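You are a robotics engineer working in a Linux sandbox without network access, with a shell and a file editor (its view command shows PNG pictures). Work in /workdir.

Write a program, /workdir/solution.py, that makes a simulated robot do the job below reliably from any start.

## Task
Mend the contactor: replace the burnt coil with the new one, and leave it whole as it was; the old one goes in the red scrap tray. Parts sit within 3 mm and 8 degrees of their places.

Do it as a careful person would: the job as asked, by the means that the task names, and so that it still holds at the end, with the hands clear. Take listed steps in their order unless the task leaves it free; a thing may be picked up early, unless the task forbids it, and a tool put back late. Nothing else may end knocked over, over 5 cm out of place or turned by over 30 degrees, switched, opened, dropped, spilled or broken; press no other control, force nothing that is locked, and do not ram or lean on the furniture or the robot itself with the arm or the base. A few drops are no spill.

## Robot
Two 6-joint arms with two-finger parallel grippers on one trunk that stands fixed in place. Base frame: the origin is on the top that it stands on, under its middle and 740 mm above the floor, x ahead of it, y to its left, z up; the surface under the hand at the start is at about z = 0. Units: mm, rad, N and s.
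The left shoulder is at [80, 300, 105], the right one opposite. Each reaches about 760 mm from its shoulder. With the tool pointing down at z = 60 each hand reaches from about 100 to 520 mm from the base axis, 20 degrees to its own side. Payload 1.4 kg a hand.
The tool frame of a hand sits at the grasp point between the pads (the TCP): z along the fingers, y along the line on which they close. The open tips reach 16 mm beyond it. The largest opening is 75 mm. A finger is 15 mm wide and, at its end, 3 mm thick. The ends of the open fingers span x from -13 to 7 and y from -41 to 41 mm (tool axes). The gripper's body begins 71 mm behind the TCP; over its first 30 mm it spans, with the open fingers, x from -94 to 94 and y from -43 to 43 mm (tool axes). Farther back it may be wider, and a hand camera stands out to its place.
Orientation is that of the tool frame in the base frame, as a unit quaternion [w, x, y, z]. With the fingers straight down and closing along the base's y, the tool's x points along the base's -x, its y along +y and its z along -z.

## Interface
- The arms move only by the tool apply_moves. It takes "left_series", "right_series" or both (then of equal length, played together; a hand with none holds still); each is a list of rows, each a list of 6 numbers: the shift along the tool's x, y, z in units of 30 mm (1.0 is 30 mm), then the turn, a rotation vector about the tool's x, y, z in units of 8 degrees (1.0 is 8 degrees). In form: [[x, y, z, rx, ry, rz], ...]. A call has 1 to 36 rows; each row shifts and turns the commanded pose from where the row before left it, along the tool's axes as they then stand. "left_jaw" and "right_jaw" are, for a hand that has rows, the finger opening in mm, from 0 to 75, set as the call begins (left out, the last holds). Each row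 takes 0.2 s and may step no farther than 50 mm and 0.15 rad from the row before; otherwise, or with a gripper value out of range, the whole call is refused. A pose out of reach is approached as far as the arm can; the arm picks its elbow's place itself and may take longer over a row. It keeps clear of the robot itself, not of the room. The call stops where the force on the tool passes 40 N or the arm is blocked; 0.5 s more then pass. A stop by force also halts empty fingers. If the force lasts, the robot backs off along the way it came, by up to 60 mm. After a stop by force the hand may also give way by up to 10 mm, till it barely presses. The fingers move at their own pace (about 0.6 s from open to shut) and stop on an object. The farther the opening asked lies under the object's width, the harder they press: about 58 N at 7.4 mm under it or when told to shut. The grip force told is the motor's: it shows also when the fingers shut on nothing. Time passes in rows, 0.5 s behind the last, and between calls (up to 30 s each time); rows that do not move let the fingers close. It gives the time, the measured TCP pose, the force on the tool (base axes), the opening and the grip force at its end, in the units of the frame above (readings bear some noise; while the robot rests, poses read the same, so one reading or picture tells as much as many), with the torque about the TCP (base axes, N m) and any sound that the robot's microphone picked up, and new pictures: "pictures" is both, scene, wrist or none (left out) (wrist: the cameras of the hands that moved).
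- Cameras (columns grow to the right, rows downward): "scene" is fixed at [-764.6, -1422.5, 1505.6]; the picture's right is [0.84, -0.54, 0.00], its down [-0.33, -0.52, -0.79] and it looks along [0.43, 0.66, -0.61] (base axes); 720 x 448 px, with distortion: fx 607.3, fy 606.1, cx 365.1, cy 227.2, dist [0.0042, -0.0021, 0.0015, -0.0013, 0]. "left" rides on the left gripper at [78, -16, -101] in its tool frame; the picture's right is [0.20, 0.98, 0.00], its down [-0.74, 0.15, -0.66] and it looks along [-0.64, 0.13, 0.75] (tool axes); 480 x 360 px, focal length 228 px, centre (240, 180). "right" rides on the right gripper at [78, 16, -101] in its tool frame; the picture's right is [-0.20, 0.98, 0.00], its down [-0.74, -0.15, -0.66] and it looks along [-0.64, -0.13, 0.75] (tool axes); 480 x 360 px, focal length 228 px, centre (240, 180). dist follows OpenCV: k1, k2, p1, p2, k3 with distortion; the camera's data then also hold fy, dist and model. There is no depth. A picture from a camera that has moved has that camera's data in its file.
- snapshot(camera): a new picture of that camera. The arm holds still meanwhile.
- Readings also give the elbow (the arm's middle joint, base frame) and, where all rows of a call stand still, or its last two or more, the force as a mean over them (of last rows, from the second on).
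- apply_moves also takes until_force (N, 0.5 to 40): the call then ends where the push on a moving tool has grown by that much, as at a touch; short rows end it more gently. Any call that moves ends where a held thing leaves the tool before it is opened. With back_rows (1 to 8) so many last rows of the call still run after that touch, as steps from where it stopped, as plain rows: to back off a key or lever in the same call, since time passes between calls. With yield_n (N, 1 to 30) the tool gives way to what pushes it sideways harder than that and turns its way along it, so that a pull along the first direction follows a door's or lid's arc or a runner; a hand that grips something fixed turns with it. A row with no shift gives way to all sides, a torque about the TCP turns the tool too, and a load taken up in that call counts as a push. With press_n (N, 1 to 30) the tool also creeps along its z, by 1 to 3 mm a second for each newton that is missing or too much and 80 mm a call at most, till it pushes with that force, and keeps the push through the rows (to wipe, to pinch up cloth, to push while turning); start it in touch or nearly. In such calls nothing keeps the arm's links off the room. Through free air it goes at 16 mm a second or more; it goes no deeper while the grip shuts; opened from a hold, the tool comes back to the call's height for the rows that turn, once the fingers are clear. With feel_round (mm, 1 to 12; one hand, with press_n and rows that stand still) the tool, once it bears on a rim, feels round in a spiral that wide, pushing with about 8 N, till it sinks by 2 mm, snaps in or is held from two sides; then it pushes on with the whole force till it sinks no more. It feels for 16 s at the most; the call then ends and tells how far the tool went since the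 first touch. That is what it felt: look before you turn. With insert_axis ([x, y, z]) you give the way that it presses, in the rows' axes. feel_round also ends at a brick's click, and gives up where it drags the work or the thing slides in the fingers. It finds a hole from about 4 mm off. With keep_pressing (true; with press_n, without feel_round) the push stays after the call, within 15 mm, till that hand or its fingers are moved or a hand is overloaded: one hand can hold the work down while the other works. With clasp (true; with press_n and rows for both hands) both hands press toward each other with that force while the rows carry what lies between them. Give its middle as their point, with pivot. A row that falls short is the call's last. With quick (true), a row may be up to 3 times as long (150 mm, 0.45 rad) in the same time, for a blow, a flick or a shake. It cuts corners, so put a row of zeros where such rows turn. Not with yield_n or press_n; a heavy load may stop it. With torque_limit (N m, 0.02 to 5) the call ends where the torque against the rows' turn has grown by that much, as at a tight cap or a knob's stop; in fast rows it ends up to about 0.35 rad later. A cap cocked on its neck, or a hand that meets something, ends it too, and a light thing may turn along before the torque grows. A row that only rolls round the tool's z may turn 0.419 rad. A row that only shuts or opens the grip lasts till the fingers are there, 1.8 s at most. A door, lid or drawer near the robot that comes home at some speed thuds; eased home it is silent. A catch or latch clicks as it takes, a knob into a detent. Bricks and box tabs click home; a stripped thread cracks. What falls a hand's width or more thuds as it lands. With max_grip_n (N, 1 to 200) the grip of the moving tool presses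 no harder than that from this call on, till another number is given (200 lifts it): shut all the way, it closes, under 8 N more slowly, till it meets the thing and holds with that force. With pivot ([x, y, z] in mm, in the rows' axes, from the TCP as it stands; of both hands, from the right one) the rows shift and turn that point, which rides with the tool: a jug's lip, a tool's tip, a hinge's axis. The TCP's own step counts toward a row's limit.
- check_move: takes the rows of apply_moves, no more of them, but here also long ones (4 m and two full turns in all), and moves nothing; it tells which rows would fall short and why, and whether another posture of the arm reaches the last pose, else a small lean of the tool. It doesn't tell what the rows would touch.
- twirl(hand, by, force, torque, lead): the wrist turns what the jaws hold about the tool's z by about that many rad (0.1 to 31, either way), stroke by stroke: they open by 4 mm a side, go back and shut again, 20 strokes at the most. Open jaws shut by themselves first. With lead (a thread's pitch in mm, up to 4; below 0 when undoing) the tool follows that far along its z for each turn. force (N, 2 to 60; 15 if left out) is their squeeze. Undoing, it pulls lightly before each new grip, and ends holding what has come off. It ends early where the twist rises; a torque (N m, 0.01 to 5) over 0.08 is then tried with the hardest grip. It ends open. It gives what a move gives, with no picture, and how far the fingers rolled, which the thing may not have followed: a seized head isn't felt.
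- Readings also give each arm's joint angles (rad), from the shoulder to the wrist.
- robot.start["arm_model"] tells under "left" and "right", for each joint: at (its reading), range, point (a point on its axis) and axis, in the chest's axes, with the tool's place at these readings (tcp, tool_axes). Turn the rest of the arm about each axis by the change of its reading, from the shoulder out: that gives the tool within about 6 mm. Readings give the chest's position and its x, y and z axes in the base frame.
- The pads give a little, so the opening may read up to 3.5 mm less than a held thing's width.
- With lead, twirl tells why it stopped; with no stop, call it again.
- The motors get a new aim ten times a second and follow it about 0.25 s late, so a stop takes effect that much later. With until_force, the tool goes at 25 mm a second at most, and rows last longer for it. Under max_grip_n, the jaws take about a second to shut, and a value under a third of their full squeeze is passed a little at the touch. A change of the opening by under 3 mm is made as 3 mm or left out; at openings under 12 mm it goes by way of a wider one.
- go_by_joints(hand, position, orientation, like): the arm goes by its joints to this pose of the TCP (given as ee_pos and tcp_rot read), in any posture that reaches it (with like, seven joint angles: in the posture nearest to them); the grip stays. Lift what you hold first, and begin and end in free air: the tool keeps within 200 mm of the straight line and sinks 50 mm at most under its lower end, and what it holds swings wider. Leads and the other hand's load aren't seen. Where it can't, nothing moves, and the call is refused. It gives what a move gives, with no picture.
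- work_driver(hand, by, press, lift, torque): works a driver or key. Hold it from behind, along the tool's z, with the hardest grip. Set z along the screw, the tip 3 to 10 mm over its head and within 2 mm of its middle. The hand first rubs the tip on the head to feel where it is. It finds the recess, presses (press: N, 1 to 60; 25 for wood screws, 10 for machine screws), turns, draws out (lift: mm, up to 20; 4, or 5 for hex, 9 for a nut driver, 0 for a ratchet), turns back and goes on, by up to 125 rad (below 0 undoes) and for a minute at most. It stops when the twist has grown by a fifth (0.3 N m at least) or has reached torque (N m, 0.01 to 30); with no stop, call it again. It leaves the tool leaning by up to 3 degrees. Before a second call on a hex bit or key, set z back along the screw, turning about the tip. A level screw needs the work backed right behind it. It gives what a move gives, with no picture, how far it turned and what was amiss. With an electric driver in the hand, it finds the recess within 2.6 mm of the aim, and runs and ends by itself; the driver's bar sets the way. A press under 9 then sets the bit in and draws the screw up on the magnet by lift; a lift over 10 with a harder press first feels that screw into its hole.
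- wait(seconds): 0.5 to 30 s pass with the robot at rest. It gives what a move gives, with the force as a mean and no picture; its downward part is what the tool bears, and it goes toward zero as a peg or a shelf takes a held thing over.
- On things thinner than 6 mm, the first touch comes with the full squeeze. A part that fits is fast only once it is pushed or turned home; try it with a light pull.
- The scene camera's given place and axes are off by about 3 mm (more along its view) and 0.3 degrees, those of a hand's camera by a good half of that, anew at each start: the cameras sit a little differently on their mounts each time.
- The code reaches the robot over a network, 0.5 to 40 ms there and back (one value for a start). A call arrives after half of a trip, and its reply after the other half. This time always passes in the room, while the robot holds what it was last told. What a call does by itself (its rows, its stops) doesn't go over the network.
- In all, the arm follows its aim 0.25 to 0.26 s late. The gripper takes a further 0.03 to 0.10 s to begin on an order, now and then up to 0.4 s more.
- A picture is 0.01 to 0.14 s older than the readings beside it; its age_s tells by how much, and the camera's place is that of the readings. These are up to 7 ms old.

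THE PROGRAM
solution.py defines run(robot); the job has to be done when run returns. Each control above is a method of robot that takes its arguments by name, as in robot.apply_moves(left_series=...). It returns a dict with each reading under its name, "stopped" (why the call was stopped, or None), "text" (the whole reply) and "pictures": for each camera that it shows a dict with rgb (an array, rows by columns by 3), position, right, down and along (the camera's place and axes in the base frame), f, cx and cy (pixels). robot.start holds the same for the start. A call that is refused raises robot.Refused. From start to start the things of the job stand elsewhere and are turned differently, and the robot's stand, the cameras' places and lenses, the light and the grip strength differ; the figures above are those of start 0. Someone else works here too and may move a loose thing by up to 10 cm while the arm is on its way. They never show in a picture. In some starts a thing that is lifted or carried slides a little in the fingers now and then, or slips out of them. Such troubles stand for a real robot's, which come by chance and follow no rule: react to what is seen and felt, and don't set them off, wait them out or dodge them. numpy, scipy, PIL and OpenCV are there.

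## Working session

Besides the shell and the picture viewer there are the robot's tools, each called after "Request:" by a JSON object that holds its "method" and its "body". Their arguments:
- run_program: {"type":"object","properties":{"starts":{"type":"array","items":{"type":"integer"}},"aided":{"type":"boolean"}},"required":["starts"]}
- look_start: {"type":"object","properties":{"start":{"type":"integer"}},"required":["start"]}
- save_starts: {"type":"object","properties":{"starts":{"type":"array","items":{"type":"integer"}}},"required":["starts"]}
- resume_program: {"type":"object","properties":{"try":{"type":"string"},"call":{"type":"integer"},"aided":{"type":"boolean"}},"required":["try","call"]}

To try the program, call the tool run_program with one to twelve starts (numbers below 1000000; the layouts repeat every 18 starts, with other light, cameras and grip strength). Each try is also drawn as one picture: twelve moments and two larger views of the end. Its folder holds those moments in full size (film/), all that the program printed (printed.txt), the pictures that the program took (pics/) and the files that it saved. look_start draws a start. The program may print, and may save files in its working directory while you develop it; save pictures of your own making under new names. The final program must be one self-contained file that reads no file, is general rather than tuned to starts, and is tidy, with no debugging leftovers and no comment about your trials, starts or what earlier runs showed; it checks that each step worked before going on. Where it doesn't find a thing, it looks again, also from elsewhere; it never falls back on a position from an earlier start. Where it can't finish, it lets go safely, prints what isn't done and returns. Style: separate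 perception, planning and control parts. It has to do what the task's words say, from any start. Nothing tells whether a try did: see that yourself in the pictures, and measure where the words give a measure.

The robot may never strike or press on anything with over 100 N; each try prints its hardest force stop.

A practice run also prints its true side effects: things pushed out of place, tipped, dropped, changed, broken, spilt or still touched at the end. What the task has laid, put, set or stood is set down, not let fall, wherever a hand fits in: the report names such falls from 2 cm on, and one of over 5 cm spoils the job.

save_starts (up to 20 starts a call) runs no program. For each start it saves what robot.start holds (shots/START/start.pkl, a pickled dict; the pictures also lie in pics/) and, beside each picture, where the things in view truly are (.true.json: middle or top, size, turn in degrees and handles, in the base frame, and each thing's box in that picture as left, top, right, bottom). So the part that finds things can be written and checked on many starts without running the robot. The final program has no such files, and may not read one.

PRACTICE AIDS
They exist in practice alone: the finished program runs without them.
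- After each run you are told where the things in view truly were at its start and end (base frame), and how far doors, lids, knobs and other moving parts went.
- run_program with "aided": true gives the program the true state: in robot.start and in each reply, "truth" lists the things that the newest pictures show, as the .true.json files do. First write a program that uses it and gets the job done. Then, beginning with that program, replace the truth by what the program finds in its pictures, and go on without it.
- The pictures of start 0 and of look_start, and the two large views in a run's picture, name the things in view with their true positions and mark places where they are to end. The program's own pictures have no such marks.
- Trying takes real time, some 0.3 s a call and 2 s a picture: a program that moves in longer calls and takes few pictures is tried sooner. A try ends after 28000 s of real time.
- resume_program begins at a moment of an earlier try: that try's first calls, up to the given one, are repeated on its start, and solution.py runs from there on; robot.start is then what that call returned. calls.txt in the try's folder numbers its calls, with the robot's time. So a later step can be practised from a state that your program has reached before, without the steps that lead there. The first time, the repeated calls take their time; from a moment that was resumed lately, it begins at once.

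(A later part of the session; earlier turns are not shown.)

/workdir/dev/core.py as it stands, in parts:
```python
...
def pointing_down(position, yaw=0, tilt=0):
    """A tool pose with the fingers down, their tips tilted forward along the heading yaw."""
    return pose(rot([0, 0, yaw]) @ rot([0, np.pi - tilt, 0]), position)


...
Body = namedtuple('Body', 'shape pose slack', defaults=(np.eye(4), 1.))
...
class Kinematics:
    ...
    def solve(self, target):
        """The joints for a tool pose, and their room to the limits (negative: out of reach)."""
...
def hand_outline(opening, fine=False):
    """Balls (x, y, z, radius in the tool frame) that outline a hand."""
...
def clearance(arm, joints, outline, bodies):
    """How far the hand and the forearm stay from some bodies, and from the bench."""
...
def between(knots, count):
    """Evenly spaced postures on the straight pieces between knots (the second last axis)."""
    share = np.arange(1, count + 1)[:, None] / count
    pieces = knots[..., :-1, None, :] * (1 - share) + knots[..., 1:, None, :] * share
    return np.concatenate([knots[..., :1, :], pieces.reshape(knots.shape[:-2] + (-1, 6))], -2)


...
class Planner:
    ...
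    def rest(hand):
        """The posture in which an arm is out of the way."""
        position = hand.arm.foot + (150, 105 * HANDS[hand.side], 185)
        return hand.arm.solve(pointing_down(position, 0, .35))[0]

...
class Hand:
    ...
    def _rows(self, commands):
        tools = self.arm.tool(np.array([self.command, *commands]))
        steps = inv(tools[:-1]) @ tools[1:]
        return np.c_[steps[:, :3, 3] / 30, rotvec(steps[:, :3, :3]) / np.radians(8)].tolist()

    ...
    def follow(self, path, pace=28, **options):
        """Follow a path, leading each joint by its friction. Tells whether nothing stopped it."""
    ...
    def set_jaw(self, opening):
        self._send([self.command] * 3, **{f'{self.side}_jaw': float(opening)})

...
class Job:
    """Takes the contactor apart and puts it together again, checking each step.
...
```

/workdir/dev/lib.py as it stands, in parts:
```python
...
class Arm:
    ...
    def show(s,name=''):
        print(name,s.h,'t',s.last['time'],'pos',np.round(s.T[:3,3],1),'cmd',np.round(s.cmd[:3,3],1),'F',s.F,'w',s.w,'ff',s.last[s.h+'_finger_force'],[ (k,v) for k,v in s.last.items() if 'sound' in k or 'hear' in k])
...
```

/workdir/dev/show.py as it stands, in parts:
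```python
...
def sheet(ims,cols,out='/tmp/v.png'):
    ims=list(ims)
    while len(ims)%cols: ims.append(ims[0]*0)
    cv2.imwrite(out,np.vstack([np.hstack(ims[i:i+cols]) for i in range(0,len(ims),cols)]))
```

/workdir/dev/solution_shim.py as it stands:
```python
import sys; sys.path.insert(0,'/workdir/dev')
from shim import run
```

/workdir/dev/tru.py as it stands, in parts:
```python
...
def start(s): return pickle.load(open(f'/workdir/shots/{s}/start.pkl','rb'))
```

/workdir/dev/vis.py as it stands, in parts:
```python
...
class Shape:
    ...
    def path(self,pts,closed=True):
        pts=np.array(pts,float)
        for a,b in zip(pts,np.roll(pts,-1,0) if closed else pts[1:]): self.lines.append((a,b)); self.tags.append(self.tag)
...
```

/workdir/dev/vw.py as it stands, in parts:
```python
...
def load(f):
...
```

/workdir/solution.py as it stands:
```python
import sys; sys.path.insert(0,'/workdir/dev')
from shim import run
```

```bash
cd /workdir; for s in 0 13 17; do echo == $s; dev/ar 021_start$s 1 2 12; done
```

```text
== 0
[ 25] move left 4r d=[ 0.93 -1.69 2.17] -> [301.5 58.3 133.2] F[ 1.6 -0.1 -2.3] w57.7 g56.2 
[ 26] move left 6r d=[ -6.39 -1.01 -18.29] -> [301.1 57.5 156. ] F[ 0.1 1.7 -3.3] w57.7 g55.7 
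[ 27] move left 6r d=[-11.01 2.37 -16.26] -> [304.8 56.4 179.3] F[-1.4 1.3 -2.5] w47.9 g0.0 STOP stopped in row 6 (left hand): the held thing left the tool; the commanded pose is now the mea
[ 27] TROUBLE Trouble('the cover slipped out of the fingers')
[ 27] > recover
[ 28] move left 4r d=[-2.08 -1.32 -2.86] -> [304.8 55.5 179.4] F[ 1. -0.4 0.1] w47.9 g0.1 
[ 29] move right 4r d=[ 0.25 0.23 -2.35] -> [ 203.7 -396.6 177.4] F[ 0.2 -0.3 -0.7] w75.0 g0.1 
[ 29] > hunt cover
[ 29] > look_round 0
[ 31] move left 22r d=[ 53.27 122.99 -0.3 ] -> [342.7 177.4 164.4] F[ 2.2 -0.7 0.3] w47.9 g0.1 
[ 33] move left 20r d=[ 235.71 2.89 -133.6 ] -> [203.3 397.3 183.8] F[0.3 0.1 0.8] w47.9 g0.0 
[ 35] move right 18r d=[-267.26 194.96 166.38] -> [297.8 -80.9 151.2] F[-0.8 -1. -1.2] w75.0 g0.1 
[ 37] locate cover r220 merit 5.6 score 2.58 q 0.62 n 172 [311.02 68.52 93.17] yaw -0.4 tilt 30.0 ERR [ 0.1 -3.7 -16. ] yaw -0.1 6.5s
[ 37] locate cover r50 merit 6.9 score 3.02 q 0.82 n 244 [310.58 51.5 27.54] yaw 180.0 tilt 0.7 ERR [0.1 1.8 0.6] yaw 0.3 4.4s
[ 37] locate cover r50 merit 5.2 score 2.66 q 0.53 n 159 [313.14 4.9 63.03] yaw -175.3 tilt 77.1 ERR [-0.4 -2.4 1.8] yaw 5.1 4.8s
[ 37] locate cover r50 merit 3.4 score 1.59 q 0.34 n 230 [273.12 40.16 89.21] yaw 77.1 tilt 82.9 ERR [ 5.5 -18.6 23.7] yaw -12.5 3.9s
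[ 37] transfers ['cover', 'bench'] 6 plans 1.7s
[ 37] plan cost 7.9 left w58 grip-tilt 25 bench target [340.6 290.17 0. ] yaw 0.0 tilt 0.0
[ 37] plan cost 8.0 left w58 grip-tilt 25 bench target [280.6 230.17 0. ] yaw 0.0 tilt 0.0
[ 38] move right 18r d=[ 277.25 -159.91 -178.18] -> [ 203.4 -397. 185.4] F[1.1 0.5 0.1] w75.0 g0.0 
== 13
[ 25] move left 6r d=[ -8.24 -0.5 -11.86] -> [300.5 46.5 159.2] F[-0.6 2.4 -3.8] w57.6 g48.4 
[ 26] move left 6r d=[ -7.24 -2.85 -20.35] -> [299.6 44.9 180.1] F[-0.2 1.4 -2.3] w57.6 g48.4 
[ 26] > put_down bench left
[ 27] move left 27r d=[ 48.53 308.25 76.78] -> [332.9 172.9 188.9] F[-0.6 -0.1 0.3] w48.0 g0.1 HEARD thud STOP stopped in row 12 (left hand): the held thing left the tool; the commanded pose
[ 27] TROUBLE Trouble('the cover slipped out of the fingers')
[ 27] > recover
[ 28] move left 4r d=[-4.04 -0.9 -3.68] -> [333.8 172.4 190.1] F[ 0.1 -0.2 -1. ] w48.0 g0.0 
[ 29] move right 4r d=[-0.62 1.65 -2.58] -> [ 201.5 -402.9 172.6] F[-0.3 0.3 -1. ] w75.0 g0.0 
[ 29] > hunt cover
[ 29] > look_round 0
[ 31] move left 17r d=[14.3 28.88 34.13] -> [344.1 197.2 158.2] F[-1.2 0.1 -1.6] w48.0 g0.0 
[ 34] move left 18r d=[ 21.99 -38.68 0.29] -> [308.7 188. 153.7] F[ 0.8 -0.9 0.9] w48.0 g0.1 
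[ 36] locate cover r220 merit 4.8 score 1.85 q 0.63 n 96 [409.99 371.61 57.41] yaw 149.6 tilt 59.6 ERR [ 6.4 25.9 6.1] yaw -32.5 5.8s
[ 36] locate cover r50 merit 0.7 score -0.19 q 0.19 n 130 [319.79 -27.85 191.14] yaw -113.7 tilt 37.5 ERR [ -88.9 -384.2 127.2] yaw -25.8 4.3s
[ 36] transfers ['cover', 'bench'] 0 plans 0.6s
[ 36] TROUBLE Trouble('no hand can take the cover to the bench')
[ 36] > recover
[ 37] move left 4r d=[-0.08 -2.17 -0.31] -> [308.3 187.5 153.6] F[-0.8 0. -0.4] w48.0 g0.1 
[ 38] move right 4r d=[-0.26 0.88 0.09] -> [ 201.3 -402.3 172.4] F[-0.8 0.4 -1. ] w75.0 g0.0 
[ 38] transfers ['cover', 'bench'] 0 plans 0.1s
[ 38] TROUBLE Trouble('no hand can take the cover to the bench')
[ 38] > recover
[ 39] move left 4r d=[ 0.35 -0.62 -0.06] -> [308.1 187.1 153.5] F[-1.3 0.3 -1. ] w48.0 g0.0 
== 17
[137] move right 4r d=[0. 0. 0.] {'right_jaw': 10.0} -> [199.2 239.8 37.8] F[0.6 2.7 1.2] w19.6 g56.2 
[138] move right 6r d=[-12.79 3.56 -26.88] -> [196.7 237.9 68.8] F[-0.7 -3.6 -2.6] w19.6 g56.3 
[138] > fit_in right
[139] move right 26r d=[ 174.57 -207.7 -137.23] -> [174.5 201.5 91.7] F[0.3 0.3 0.6] w10.0 g0.1 STOP stopped in row 5 (right hand): the held thing left the tool; the commanded pose is now th
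[139] TROUBLE Trouble('the armature slipped out of the fingers')
[139] > recover
[140] move left 4r d=[0.8 0.59 2.15] -> [201. 401.4 186.7] F[0. 0.6 0.7] w38.5 g0.1 
[141] move right 4r d=[-2.44 -0.88 -1.41] -> [175.6 201.8 88.7] F[1.2 2.9 1. ] w10.0 g0.1 
[142] move right 5r d=[ -4.3 0.95 -12.37] -> [174.8 203.4 111.1] F[0.1 0.8 0.3] w10.0 g0.0 
[142] > hunt armature
[142] > look_round 0
[143] move right 34r d=[ 358.15 -540.24 -243.49] -> [ 217.8 -403.6 186.9] F[1.3 0.6 1.3] w10.0 g0.0 
[145] move left 22r d=[-148.98 -131.15 68.03] -> [200.2 215.5 149.8] F[0.5 0.7 0.5] w38.5 g0.1 
[148] move left 18r d=[ 20.89 -36.8 -3.34] -> [162.9 214. 151.5] F[ 0.3 -0.4 1.1] w38.5 g0.2 
[150] locate armature r220 merit 5.1 score 5.45 q 0.54 n 122 [195.11 211.37 13.94] yaw -135.3 tilt 73.1 ERR [-0.3 -1.9 0.6] yaw -0.3 4.1s
[150] transfers ['armature', 'bench'] 0 plans 0.4s
[150] TROUBLE Trouble('no hand can take the armature to the bench')
[150] > recover
[151] move left 4r d=[-0.04 -2.05 -0.52] -> [162.1 213.4 151.6] F[-0.1 -0.3 1.4] w38.5 g0.0 
```

```bash
cd /workdir; dev/lg 021_start0 38 44 330 | grep -E "check|NOT" | head -8; echo; dev/lg 021_start7 100 200 330 | grep -E "transfers|plan|check|TROUBLE" | head -8;  dev/lg 021_start7 155 200 230 | grep -v "> " | tail -14; echo; dev/lg 021_start14 95 125 330 | grep -E "transfers|plan|check|TROUBLE" | head -12; echo; for r in 021_start13 021_start17 021_start4 021_start15; do python - $r <<'EOF'
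import sys,glob,pickle; sys.path.insert(0,'/workdir/dev')
import core
f=sorted(glob.glob(f'/workdir/runs/{sys.argv[1]}/vw/*'))
seen={}
for x in f[-4:]:
    for k,t in pickle.load(open(x,'rb'))['truth'].items(): seen[k]=t
print(sys.argv[1],[t for k,t in seen.items() if t['tilt']>1 and k!='contactor leaflet'])
EOF
done
```

```text
[100] check right hand would fall short: row 11, 12 (row 11: the arm would meet the robot's body; short by 44.0 mm and 0.0 rad; another posture of the arm reaches the last pose)
[101] check right hand would fall short: row 11, 12 (row 11: the arm would meet the robot's body; short by 44.0 mm and 0.0 rad; another posture of the arm reaches the last pose)
[101] TROUBLE Trouble('no hand can take the new coil to the contactor')
[103] transfers ['new coil', 'contactor'] 2 plans 0.1s
[103] plan cost 33.2 right w38 grip-tilt 5 bench target [110.99 128.6 0. ] yaw -150.0 tilt 0.0
[103] plan cost 33.3 right w38 grip-tilt 5 bench target [ 170.99 -171.4 0. ] yaw 180.0 tilt 0.0
[104] check right hand would fall short: row 11, 12 (row 11: the arm would meet the robot's body; short by 44.0 mm and 0.0 rad; another posture of the arm reaches the last pose)
[105] check right hand would fall short: row 11, 12 (row 11: the arm would meet the robot's body; short by 44.0 mm and 0.0 rad; another posture of the arm reaches the last pose)
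[159] view left a=False q=0.34 n=42 innov [0. 0. 0.] [0. 0. 0.] None
[159] locate new coil r25 merit 5.1 score 1.72 q 0.66 n 168 [19.33 85.41 3.93] yaw 67.2 tilt 0.2 ERR [-1. -0.3 4. ] yaw -0.1 0.1s
[160] TROUBLE Trouble('the left arm cannot go where it should')

[101] transfers ['new coil', 'contactor'] 8 plans 0.1s
[101] plan cost 6.0 right w46 grip-tilt 15 contactor target [284.79 -72.71 31. ] yaw 44.5 tilt 0.0
[101] plan cost 6.1 right w46 grip-tilt 20 contactor target [284.79 -72.71 31. ] yaw 44.5 tilt 0.0
[102] check right hand would fall short: row 11 (row 11: the arm would meet the robot's body; short by 23.0 mm and 0.0 rad; another posture of the arm reaches the last pose)
[103] check right hand would fall short: row 11 (row 11: the arm would meet the robot's body; short by 23.0 mm and 0.0 rad; another posture of the arm reaches the last pose)
[104] check right hand would fall short: row 11 (row 11: the arm would meet the robot's body; short by 21.0 mm and 0.0 rad; another posture of the arm reaches the last pose)
[105] check right hand would fall short: row 11 (row 11: the arm would meet the robot's body; short by 27.0 mm and 0.0 rad; another posture of the arm reaches the last pose)
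[106] check right hand would fall short: row 11 (row 11: the arm would meet the robot's body; short by 18.0 mm and 0.0 rad; another posture of the arm reaches the last pose)
[107] check right hand would fall short: row 11 (row 11: the arm would meet the robot's body; short by 28.0 mm and 0.0 rad; another posture of the arm reaches the last pose)
[108] check right hand would fall short: row 11 (row 11: the arm would meet the robot's body; short by 17.0 mm and 0.0 rad; another posture of the arm reaches the last pose)
[109] check right hand would fall short: row 11 (row 11: the arm would meet the robot's body; short by 13.0 mm and 0.0 rad; another posture of the arm reaches the last pose)
[109] TROUBLE Trouble('no hand can take the new coil to the contactor')

021_start13 [{'name': 'contactor cover', 'centre': [425.0, 374.0, 29.0], 'size': [58.0, 100.0, 88.0], 'yaw': -88.0, 'tilt': 90, 'foot_top_z': [0.0, 58.0]}]
021_start4 [{'name': 'steel armature', 'centre': [217.0, -187.0, 12.0], 'size': [20.0, 88.0, 23.0], 'yaw': 92.0, 'tilt': 180, 'foot_top_z': [0.0, 23.0]}]
021_start15 []Traceback (most recent call last):
  File "<stdin>", line 7, in <module>
KeyError: 'tilt'
```

```bash
cd /workdir; python - <<'EOF'
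import cv2,glob,sys; sys.path.insert(0,'dev'); import show
ims=[]
for p in ['021_start13/ov/036_loc_cover_220*','021_start13/ov/032_view*','021_start17/ov/150_loc_armature_220*']+['021_start15/ov/*loc_armature*','021_start4/ov/*loc_armature_220*','021_start9/ov/*loc_armature_220*']:
    fs=sorted(glob.glob('runs/'+p)); f=fs[-1] if 'start9' not in p else fs[0]
    im=cv2.resize(cv2.imread(f),(640,480),interpolation=cv2.INTER_AREA); cv2.putText(im,f[9:-4].replace('/ov/',' '),(5,18),0,.55,(255,255,255),2); ims.append(im)
show.sheet(ims,3)
EOF
```

```text
(no output)
```

View /tmp/v.png

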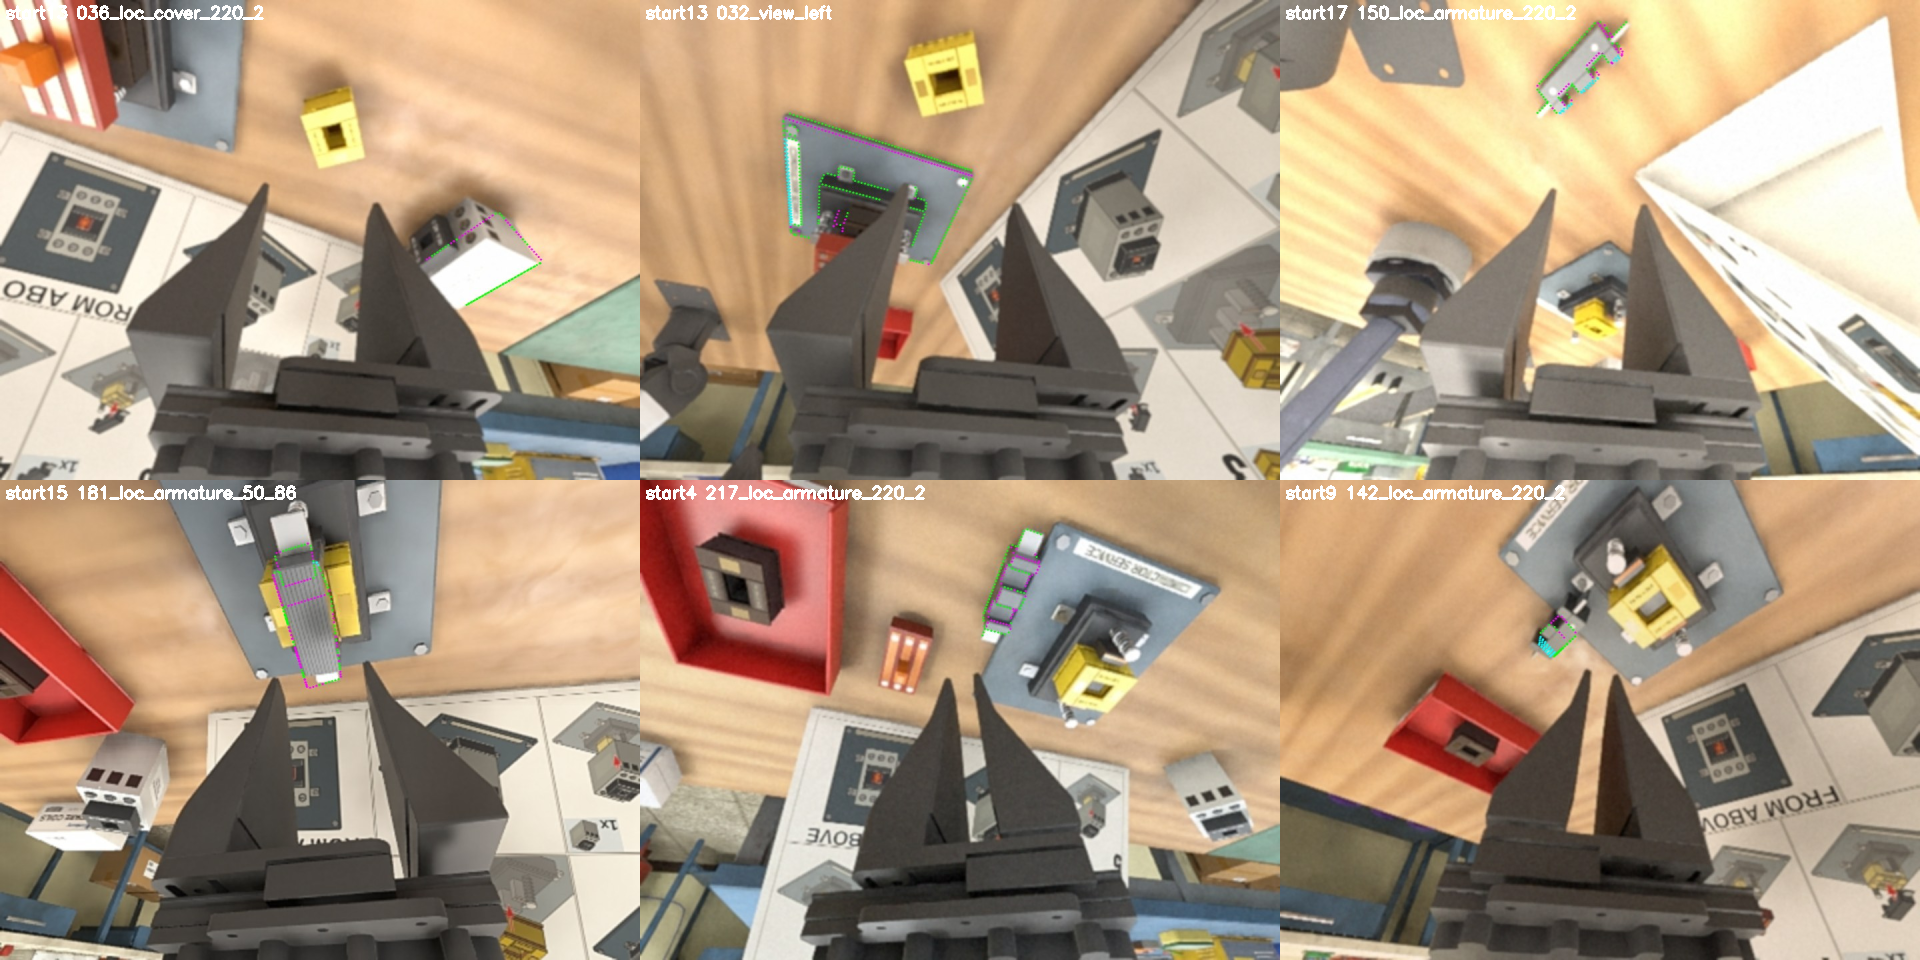

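```bash
cd /workdir; cat dev/exp_self.py; ls runs/018_start7; cat > dev/exp_mast.py <<'EOF'
import sys,pickle; sys.path.insert(0,'/workdir/dev')
import core as c,numpy as np
def run(robot):
    j=c.Job(robot); rng=np.random.default_rng(int(abs(robot.start['left_ee_pos'][0])*10)); out=[]
    for h in j.hands.values(): h.follow(j.planner.rest(h)[None])
    side=['left','right'][rng.integers(2)]; h=j.hands[side]
    for jaw in (75,40):
      h.set_jaw(jaw); n=0
      while n<220:
        r,b=rng.uniform(60,200),rng.uniform(-1.7,1.7)
        tool=c.pointing_down((r*np.cos(b),r*np.sin(b),rng.choice([22,22,40,80,130])),rng.uniform(-3.2,3.2),rng.uniform(-.4,.8))
        q,room=h.arm.solve(tool)
        if room<.03: continue
        cl=c.clearance(h.arm,q,c.hand_outline(jaw),[c.Body(c.MAST,slack=0)])[0]
        if not -5<cl<75 or c.clearance(h.arm,q,c.hand_outline(jaw),[c.Body(c.FEET)])[0]<10: continue
        path=c.between(np.array([h.command,q]),10)[1:]
        txt=robot.check_move(**{side+'_series':h._rows(path)})['text']; n+=1
        out.append((side,jaw,path,txt))
    pickle.dump((out,{k:v for k,v in robot.start.items() if k!='pictures'}),open('mast.pkl','wb'))
    print(sum('short' in o[3] for o in out),len(out))
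EOF
echo "import sys; sys.path.insert(0,'/workdir/dev')
from exp_mast import run" > solution.py
```

```text
import sys,pickle; sys.path.insert(0,'/workdir/dev')
import core as c, numpy as np
def run(robot):
    cal=c.Calibration(); h=c.Hand(robot,'right',cal); rng=np.random.default_rng(int(robot.start['right_ee_pos'][0]*100))
    out=[]
    while len(out)<700:
        az=rng.uniform(-1.0,1.7); r=rng.uniform(90,300); z=rng.uniform(20,200)
        T=c.pointing_down(h.arm.foot+(r*np.cos(az),r*np.sin(az),z),az+rng.uniform(-2.1,2.1),np.radians(rng.uniform(-45,50)))
        q,room=h.arm.solve(T)
        if room<.02: continue
        path=c.between(np.array([h.reading,q]),8)[1:]
        t=robot.check_move(right_series=h._rows(path))['text']
        out.append((q,t))
    pickle.dump((robot.start['arm_model'],robot.start['chest position'],out),open('self.pkl','wb'))
    print(sum('short' in t for q,t in out))
calls.txt
film
film.png
pics
printed.txt
self.pkl
solution.py
```

Request:
{"method": "run_program", "body": {"starts": [7,14,0], "aided": true}}

```text
start 7: the program ran to its end; ended at 21 s after 444 calls; force stops 0; side effects: none; picture: runs/022_start7/film.png
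truly, at the start (base frame, mm): new coil middle [20.0, 88.0, 15.0], turned -23.0 degrees; contact carrier middle [200.0, -50.0, 91.0], turned -90.0 degrees; contactor cover middle [200.0, -50.0, 70.0], turned -90.0 degrees; red scrap tray top [220.0, -320.0, 3.0], turned -90.0 degrees; red scrap tray middle [220.0, -320.0, 20.0], turned -90.0 degrees; contactor leaflet middle [461.0, -98.0, 133.0], turned -93.0 degrees; parts box middle [520.0, -520.0, 25.0], turned -96.0 degrees; spray bottle middle [730.0, 50.0, 255.0], turned 90.0 degrees; duct cover middle [820.0, 300.0, 123.0], turned 90.0 degrees
truly, at the end (base frame, mm): new coil middle [20.0, 88.0, 15.0], turned -23.0 degrees; contact carrier middle [200.0, -50.0, 91.0], turned -90.0 degrees; contactor cover middle [200.0, -50.0, 70.0], turned -90.0 degrees; red scrap tray top [220.0, -320.0, 3.0], turned -90.0 degrees; red scrap tray middle [220.0, -320.0, 20.0], turned -90.0 degrees; parts box middle [520.0, -520.0, 25.0], turned -96.0 degrees; contactor leaflet middle [461.0, -98.0, 133.0], turned -93.0 degrees
86 440

start 14: the program ran to its end; ended at 24 s after 444 calls; force stops 0; side effects: none; picture: runs/022_start14/film.png
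truly, at the start (base frame, mm): new coil middle [55.0, -72.0, 15.0], turned 133.0 degrees; contact carrier middle [283.0, -71.0, 91.0], turned -45.0 degrees; contactor cover middle [283.0, -71.0, 70.0], turned -45.0 degrees; red scrap tray top [488.0, -247.0, 3.0], turned -45.0 degrees; red scrap tray middle [488.0, -247.0, 20.0], turned -45.0 degrees; contactor leaflet middle [468.0, 84.0, 133.0], turned -44.0 degrees; duct cover middle [474.0, 615.0, 123.0], turned 135.0 degrees; insulated screwdriver middle [799.0, 332.0, 133.0], turned 147.0 degrees
truly, at the end (base frame, mm): new coil middle [55.0, -72.0, 15.0], turned 133.0 degrees; contact carrier middle [283.0, -71.0, 91.0], turned -45.0 degrees; contactor cover middle [283.0, -71.0, 70.0], turned -45.0 degrees; red scrap tray top [488.0, -247.0, 3.0], turned -45.0 degrees; duct cover middle [474.0, 615.0, 123.0], turned 135.0 degrees; red scrap tray middle [488.0, -247.0, 20.0], turned -45.0 degrees; contactor leaflet middle [468.0, 84.0, 133.0], turned -44.0 degrees
25 440

start 0: the program ran to its end; ended at 24 s after 444 calls; force stops 0; side effects: none; picture: runs/022_start0/film.png
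truly, at the start (base frame, mm): new coil middle [80.0, 145.0, 15.0], turned 36.0 degrees; contactor cover middle [300.0, 50.0, 70.0], turned -90.0 degrees; red scrap tray top [320.0, -220.0, 3.0], turned -90.0 degrees; red scrap tray middle [320.0, -220.0, 20.0], turned -90.0 degrees; contactor leaflet middle [512.0, -45.0, 133.0], turned -89.0 degrees; parts box middle [620.0, -420.0, 25.0], turned -96.0 degrees
truly, at the end (base frame, mm): new coil middle [80.0, 145.0, 15.0], turned 36.0 degrees; contactor cover middle [300.0, 50.0, 70.0], turned -90.0 degrees; red scrap tray top [320.0, -220.0, 3.0], turned -90.0 degrees; red scrap tray middle [320.0, -220.0, 20.0], turned -90.0 degrees; parts box middle [620.0, -420.0, 25.0], turned -96.0 degrees
82 440
```

```bash
cd /workdir; cp dev/solution_shim.py solution.py; wc -l src/*; cat src/1_geometry.py
```

```text
   425 src/1_geometry.py
   666 src/2_perception.py
   400 src/3_planning.py
   228 src/4_control.py
   399 src/5_job.py
  2118 total
"""Mend the contactor: swap its burnt coil for the new one and scrap the burnt one.

Things are found by matching their models to pictures, and the same pictures
correct the arms' readings. The file has five parts: geometry and models,
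perception, planning, control, and the job. Units are mm, rad and N; a pose is
a 4 x 4 matrix, in the base frame unless another is named.
"""
from collections import namedtuple
from contextlib import suppress
from functools import cached_property, lru_cache
from itertools import product

import cv2
import numpy as np
from scipy.spatial import ConvexHull, cKDTree
from scipy.spatial.transform import Rotation


class Trouble(Exception):
    """A step did not work out."""


# =============================================================================
# Geometry and models
# =============================================================================

def rot(vector):
    """Rotation matrices of rotation vectors."""
    return Rotation.from_rotvec(vector).as_matrix()


def rotvec(matrix):
    """Rotation vectors of rotation matrices."""
    return Rotation.from_matrix(matrix).as_rotvec()


def pose(rotation, position):
    """Poses from rotation matrices and positions."""
    out = np.zeros(np.shape(rotation)[:-2] + (4, 4))
    out[..., :3, :3], out[..., :3, 3], out[..., 3, 3] = rotation, position, 1
    return out


def pose_from_axes(axes, position):
    """The pose whose x, y and z lie nearest to three rounded axes."""
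    u, _, v = np.linalg.svd(np.transpose(axes))
    return pose(u @ v, position)


def upright(x=0, y=0, z=0, yaw=0):
    """The pose of something that stands upright."""
    return pose(rot([0, 0, yaw]), [x, y, z])


def raised(frame, height):
    return upright(z=height) @ frame


def backed(tool, distance):
    """A tool pose drawn back in the plane of its fingers, as straight up as that allows."""
    way = (0, 0, 1) - tool[2, 1] * tool[:3, 1]
    return upright(*distance * way / np.linalg.norm(way)) @ tool


def pointing_down(position, yaw=0, tilt=0):
    """A tool pose with the fingers down, their tips tilted forward along the heading yaw."""
    return pose(rot([0, 0, yaw]) @ rot([0, np.pi - tilt, 0]), position)


def inv(frame):
    return np.linalg.inv(frame)


def apply(frame, points):
    """Points given in a frame, in the frame that its pose is given in."""
    return points @ np.swapaxes(frame[..., :3, :3], -1, -2) + (
        frame[:3, 3] if frame.ndim == 2 else frame[..., None, :3, 3])


def twisted(frame, twist, centre):
    """A pose turned about a centre by twist[:3] and shifted by twist[3:]."""
    turn = rot(twist[:3])
    return pose(turn, centre - turn @ centre + twist[3:]) @ frame


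def twist_between(first, second, centre):
    """The twist about a centre that takes the first pose to the second."""
    change = second @ inv(first)
    return np.r_[rotvec(change[:3, :3]), apply(change, centre) - centre]


def wrap(angle):
    return (angle + np.pi) % (2 * np.pi) - np.pi


def heading(frame):
    return np.arctan2(frame[1, 0], frame[0, 0])


def slant(frame):
    """The angle between a pose's z and straight up."""
    return np.arccos(np.clip(frame[..., 2, 2], -1, 1))


def rectangle(x0, x1, y0, y1):
    return [(x0, y0), (x1, y0), (x1, y1), (x0, y1)]


def polygon(x, y, radius, sides):
    angles = np.arange(sides) * 2 * np.pi / sides
    return np.c_[x + radius * np.cos(angles), y + radius * np.sin(angles)]


def cuboid(x0, x1, y0, y1, z0, z1):
    return np.array(list(product((x0, x1), (y0, y1), (z0, z1))), float)


def lattice(low, high, spacing):
    """Points that fill a box, no farther apart than the spacing."""
    lines = [np.linspace(a, b, int(np.ceil((b - a) / spacing)) + 1) for a, b in zip(low, high)]
    return np.array(list(product(*lines)))


def hull_planes(solids):
    """The outward face planes of convex solids, padded to one length."""
    faces = [np.unique(ConvexHull(solid).equations.round(5), axis=0) for solid in solids]
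    most = max(map(len, faces))
    return np.array([np.resize(face, (most, 4)) for face in faces], np.float32)


# Typical colour, and the spread of its brightness and of its hue (on a log scale).
MATERIALS = {
    'bench': ((194, 149, 108), .4, .08),
    'plate': ((113, 118, 120), .3, .045),
    'paper': ((200, 189, 172), .3, .04),
    'black': ((58, 55, 53), .5, .05),
    'steel': ((140, 135, 130), .75, .09),
    'grey': ((165, 158, 147), .3, .04),
    'red': ((128, 48, 35), .35, .15),
    'tray': ((153, 38, 30), .45, .22),
    'copper': ((191, 101, 53), .5, .27),
    'yellow': ((178, 142, 35), .4, .21),
    'burnt': ((45, 35, 29), .5, .085),
    'hole': ((19, 15, 13), .6, .085),
    'brass': ((103, 81, 26), .7, .38),
}
# How the strong colours look where they catch the light.
SHEEN = {'red': (180, 92, 78), 'tray': (206, 84, 78), 'copper': (255, 230, 205),
         'yellow': (232, 200, 92)}
BENCH = 0
GLOSSY = ('steel', 'copper', 'brass')


class Shape:
    """A thing as convex solids of known materials, and the edges that show on it."""

    def __init__(self):
        self.solids, self.materials, self.edges = [], [], []

    def solid(self, material, corners):
        self.solids.append(np.array(corners, float))
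        self.materials.append(list(MATERIALS).index(material))

    def line(self, *points):
        self.edges += zip(points, points[1:])

    def prism(self, material, outline, z0, z1, show='top sides foot'):
        low, high = ([(x, y, z) for x, y in outline] for z in (z0, z1))
        self.solid(material, low + high)
        if 'top' in show:
            self.line(*high, high[0])
        if 'foot' in show:
            self.line(*low, low[0])
        if 'sides' in show:
            self.edges += zip(low, high)

    def box(self, material, x0, x1, y0, y1, z0, z1, show='top sides foot'):
        self.prism(material, rectangle(x0, x1, y0, y1), z0, z1, show)

    def patch(self, material, x0, x1, y0, y1, z):
        self.box(material, x0, x1, y0, y1, z - .5, z + .05, 'top')

    def rod(self, start, end, radius):
        along = np.subtract(end, start) / np.linalg.norm(np.subtract(end, start))
        ring = polygon(0, 0, radius, 8) @ np.linalg.svd(along[None])[2][1:]
        self.solid('black', np.r_[ring + start, ring + end])

    def include(self, other, height, with_edges):
        """Add another shape that sits at some height in this one."""
        self.solids += [solid + (0, 0, height) for solid in other.solids]
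        self.materials += list(other.materials)
        if with_edges:
            self.edges += list(other.edges + (0, 0, height))

    def finish(self, bulk=None):
        """Close the shape. Its bulk is the coarse outline that a hand keeps clear of."""
        self.edges = np.array(self.edges, float).reshape(-1, 2, 3)
        self.materials = np.array(self.materials)
        self.planes = hull_planes(self.solids)
        self.corners = np.vstack(self.solids)
        self.low, self.high = self.corners.min(0), self.corners.max(0)
        self.centre = (self.low + self.high) / 2
        self.bulk = hull_planes(bulk or [cuboid(*np.c_[self.low, self.high].ravel())])
        return self

    def levels(self, frame):
        """The heights of its lowest and its highest point at a pose."""
        heights = apply(frame, self.corners)[:, 2]
        return heights.min(), heights.max()

    def resting(self, turn):
        """The pose, turned so, in which it rests on the bench with its middle over the origin."""
        frame = pose(turn, -turn @ self.centre)
        return raised(frame, -self.levels(frame)[0])


# Each model has its origin under its middle. The contactor's parts are long in x.

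def cover_shape():
    shape = Shape()
    shape.box('grey', -50, 50, -29, 29, 0, 72.3)
    shape.box('black', -22, 22, -22.4, 22.4, 72.3, 88.1)
    for x, (y0, y1) in product((-50.05, 50.05), ((-24, -12), (-6, 6), (12, 24))):
        shape.box('black', .98 * x, x, y0, y1, 50, 64.2, '')
        shape.line((x, y0, 50), (x, y1, 50), (x, y1, 64.2), (x, y0, 64.2), (x, y0, 50))
    return shape.finish()


def carrier_shape():
    shape = Shape()
    shape.box('red', -34, 34, -18, 18, 0, 18.6)
    shape.box('copper', -5, 5, -5, 5, 18.6, 38.5, 'top sides')
    for y in (-12, 0, 12):
        shape.box('copper', -31.2, 31.2, y - 3.6, y + 3.6, 18.6, 19.8, 'top')
    return shape.finish()


def armature_shape():
    shape = Shape()
    shape.box('steel', -29.2, 29.2, -10, 10, 9.3, 23, 'top sides')
    shape.box('steel', -7, 7, -10, 10, 0, 9.3, 'sides foot')
    for side in (-1, 1):
        shape.box('steel', side * 29.2, side * 44, -7.1, 7.1, 9.3, 11, 'top')
        shape.box('steel', side * 20.7, side * 29.2, -10, 10, 0, 9.3, 'sides foot')
        for y in (-10, 10):
            shape.line((side * 7, y, 9.3), (side * 20.7, y, 9.3))
    return shape.finish()


def coil_shape(material, bore):
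    shape = Shape()
    shape.box(material, -19, 19, -23.1, 23.1, 0, 30.1)
    shape.patch(bore, -8.6, 8.6, -11.2, 11.2, 30.1)
    for side in (-1, 1):
        shape.patch('brass', -5.8, 5.8, side * 14, side * 21, 30.1)
    return shape.finish()


def tray_shape():
    shape = Shape()
    shape.box('tray', -75, 75, -60, 60, 0, 3, 'foot')
    for side in (-1, 1):
        shape.box('tray', side * 71, side * 75, -60, 60, 3, 40, '')
        shape.box('tray', -75, 75, side * 56, side * 60, 3, 40, '')
    rim = [(x, y, 40) for x, y in rectangle(-75, 75, -60, 60)]
    shape.line(*rim, rim[0])
    shape.edges += [((x, y, 0), (x, y, z)) for x, y, z in rim]
    return shape.finish(shape.solids[1:])


def leaflet_shape():
    """A leaning card on a flat foot, with the boldest of its illustrations."""
    shape = Shape()
    for material, relief, outline in (
            ('paper', 0, rectangle(-210, 210, 5, 267)),
            ('black', .5, rectangle(-171, -80, 16, 106)),
            ('black', .5, ((197, 175), (157, 202), (106, 184), (145, 158))),
            ('black', .5, ((95, 46), (59, 64), (-8, 74), (-44, 60), (18, 19))),
            ('yellow', .5, rectangle(29, 73, 166, 195))):
        face = [(z * .566 - 100 - relief, y, z) for y, z in outline]
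        shape.solid(material, face + [(x + 3, y, z) for x, y, z in face])
        shape.line(*face, face[0])
    shape.box('paper', -90, 96, -210, 210, 0, 3, 'top')
    return shape.finish([np.vstack(shape.solids)])


# seat: height of its foot in the contactor; grip: height of the usual grasp point over its foot;
# gates: heights over the seat at which it is lined up on its way in; faces: pairs of flat faces
# to close on, the usual pair first, each as (heading of the hand, width, height of their middle).
Part = namedtuple('Part', 'shape seat grip gates faces')
COIL_FACES = ((0, 46, 15), (90, 38, 15))
PARTS = {
    'cover': Part(cover_shape(), 26, 54, (98, 47, 19), ((0, 58, 45), (90, 44, 80))),
    'contact carrier': Part(carrier_shape(), 71, 20.5, (26, 12), ((0, 36, 9), (90, 68, 9))),
    'armature': Part(armature_shape(), 55.5, 24, (26, 10), ((0, 20, 15), (90, 58, 17), (90, 58, 3))),
    'burnt coil': Part(coil_shape('burnt', 'hole'), 31, 22, (46, 26), COIL_FACES),
    'new coil': Part(coil_shape('yellow', 'brass'), 31, 22, (46, 26), COIL_FACES),
}
SHAPES = {'scrap tray': tray_shape(), 'leaflet': leaflet_shape(),
          **{name: part.shape for name, part in PARTS.items()}}
TRAY_FLOOR = 3
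MENDED = ('new coil', 'armature', 'contact carrier', 'cover')


@lru_cache
def contactor_shape(seated):
    """The base on its plate with the named parts in it. Only fixed edges count."""
    shape = Shape()
    shape.box('plate', -83.9, 83.9, -74, 74, 0, 8.5, 'top foot')
    shape.patch('paper', -82.3, -72.3, -56, 56, 8.6)
    shape.box('black', -49.8, 49.8, -29, 29, 8.5, 25.1)
    shape.box('black', -47, 47, -26, 26, 25.1, 30, '')
    shape.box('steel', -5.6, 5.6, -8.6, 8.6, 31, 52.5, 'top')
    for i in (-1, 1):
        shape.box('steel', i * 21.1, i * 29.2, -10, 10, 31, 51.5, 'top sides')
        shape.prism('steel', polygon(i * 38, 0, 5.5, 8), 31, 64.4, 'top')
        for j in (-1, 1):
            shape.prism('steel', polygon(i * 76.1, j * 66.3, 5, 8), 8.5, 11.2, 'top')
            shape.box('steel', i * 23.2, i * 37, j * 29, j * 44.6, 8.5, 12.3, '')
            shape.line(*[(i * x, j * y, 12.3)
                         for x, y in ((23.2, 31), (23.2, 44.6), (37, 44.6), (37, 31))])
    for name in seated:
        shape.include(PARTS[name].shape, PARTS[name].seat, name == 'cover')
    top = max(solid[:, 2].max() for solid in shape.solids)
    return shape.finish([cuboid(-84, 84, -74, 74, 0, 12), cuboid(-50, 50, -29, 29, 0, top)])


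# Sections of a finger, from the tip back: z, x of its far side, y of its inner and outer side.
FINGER = ((16, -2, 0, 2), (-13, -28, 0, 7), (-50, -58, 2, 24), (-72, -58, 2, 27))


@lru_cache
def gripper_shape(opening):
    """The gripper in the tool frame."""
    shape = Shape()
    for side in (-1, 1):
        sections = [[(x, side * (opening / 2 + y), z) for x in (far, 7) for y in (inner, outer)]
                    for z, far, inner, outer in FINGER]
        for first, second in zip(sections, sections[1:]):
            shape.solid('black', first + second)
    shape.box('black', -90, 8, -46, 46, -101, -64, '')
    return shape.finish(shape.solids)


def rods_shape(rods, boxes=()):
    """A piece of the robot: round rods, each given by its ends and its radius, and boxes."""
    shape = Shape()
    for rod in rods:
        shape.rod(*rod)
    for box in boxes:
        shape.box('black', *box, '')
    return shape.finish(shape.solids)


MAST = rods_shape([((0, 0, 0), (0, 0, 50), 47), ((0, 0, 50), (0, 0, 90), 36),
                   ((0, 0, 85), (-165, 0, 541), 21), ((-165, 0, 541), (-165, 0, 660), 23),
                   ((-121, -68, 661), (-121, 68, 661), 36)])
FEET = rods_shape([((60, y, 0), (60, y, 130), 55) for y in (-300, 300)],
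                  [(24, 96, y - 100, y + 100, 0, 35) for y in (-300, 300)])

# A shape at a pose, and by how much it may reach beyond its model.
Body = namedtuple('Body', 'shape pose slack', defaults=(np.eye(4), 1.))

HANDS = {'left': 1, 'right': -1}
JOINTS = [0, 1, 3, 4, 5, 6]


class Kinematics:
    """One arm's joints and tool pose. Every method also takes arrays of postures or poses."""

    def __init__(self, start, side):
        model, chest = start['arm_model'][side], np.array(start['chest position'])
        self.home, self.limits, points, axes = (
            np.array(model[key], float)[JOINTS] for key in ('at', 'range', 'point', 'axis'))
        self.points = points + chest
        self.axes = axes / np.linalg.norm(axes, axis=1, keepdims=True)
        self.home_tool = pose_from_axes(model['tool_axes'], model['tcp'] + chest)
        self.foot = self.points[0] * (1, 1, 0)

    def chain(self, joints):
        """The tool pose, and a point and the direction of each joint's axis."""
        turn = rot((self.axes * (joints - self.home)[..., None]).reshape(-1, 3))
        turn = turn.reshape(np.shape(joints) + (3, 3))
        links = pose(turn, self.points - (turn @ self.points[..., None])[..., 0])
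        for i in range(1, 6):
            links[..., i, :, :] = links[..., i - 1, :, :] @ links[..., i, :, :]
        points = (links[..., :3, :3] @ self.points[..., None])[..., 0] + links[..., :3, 3]
        axes = (links[..., :3, :3] @ self.axes[..., None])[..., 0]
        return links[..., 5, :, :] @ self.home_tool, points, axes

    def tool(self, joints):
        return self.chain(joints)[0]

    def solve(self, target):
        """The joints for a tool pose, and their room to the limits (negative: out of reach)."""
        targets = target.reshape(-1, 4, 4)
        joints = np.tile(self.home, (len(targets), 1))
        joints[:, 0] = np.arctan2(*(targets[:, :3, 3] - self.foot)[:, 1::-1].T)
        todo = np.arange(len(targets))
        for _ in range(25):
            tool, points, axes = self.chain(joints[todo])
            turn = rotvec(targets[todo, :3, :3] @ tool[:, :3, :3].transpose(0, 2, 1))
            error = np.c_[targets[todo, :3, 3] - tool[:, :3, 3], 200 * turn]
            effect = np.concatenate([np.cross(axes, tool[:, None, :3, 3] - points), 200 * axes], 2)
            step = np.linalg.solve(effect @ effect.transpose(0, 2, 1) + 25 * np.eye(6),
                                   effect @ error[..., None])[..., 0]
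            joints[todo] += step / np.maximum(1, 2 * np.abs(step).max(1, keepdims=True))
            todo = todo[np.linalg.norm(error, axis=1) > .1]
            if not len(todo):
                break
        room = self.room(joints)
        room[todo] = -1
        return joints.reshape(target.shape[:-2] + (6,)), room.reshape(target.shape[:-2])

    def room(self, joints):
        return np.minimum(joints - self.limits[:, 0], self.limits[:, 1] - joints).min(-1)

    def links(self, joints):
        """The arm from its foot to the gripper, as one shape."""
        tool, (_, shoulder, elbow, wrist, _, _), _ = self.chain(joints)
        return rods_shape([(self.foot, shoulder + (0, 0, 30), 45),
                           (shoulder, elbow + .15 * (elbow - shoulder), 43),
                           (elbow + .15 * (elbow - wrist), wrist + .12 * (wrist - elbow), 46),
                           (wrist, apply(tool, np.array([-44, 0, -90])), 45),
                           (*apply(tool, np.array([[0, 0, -115], [98, 0, -105]])), 24)])
```

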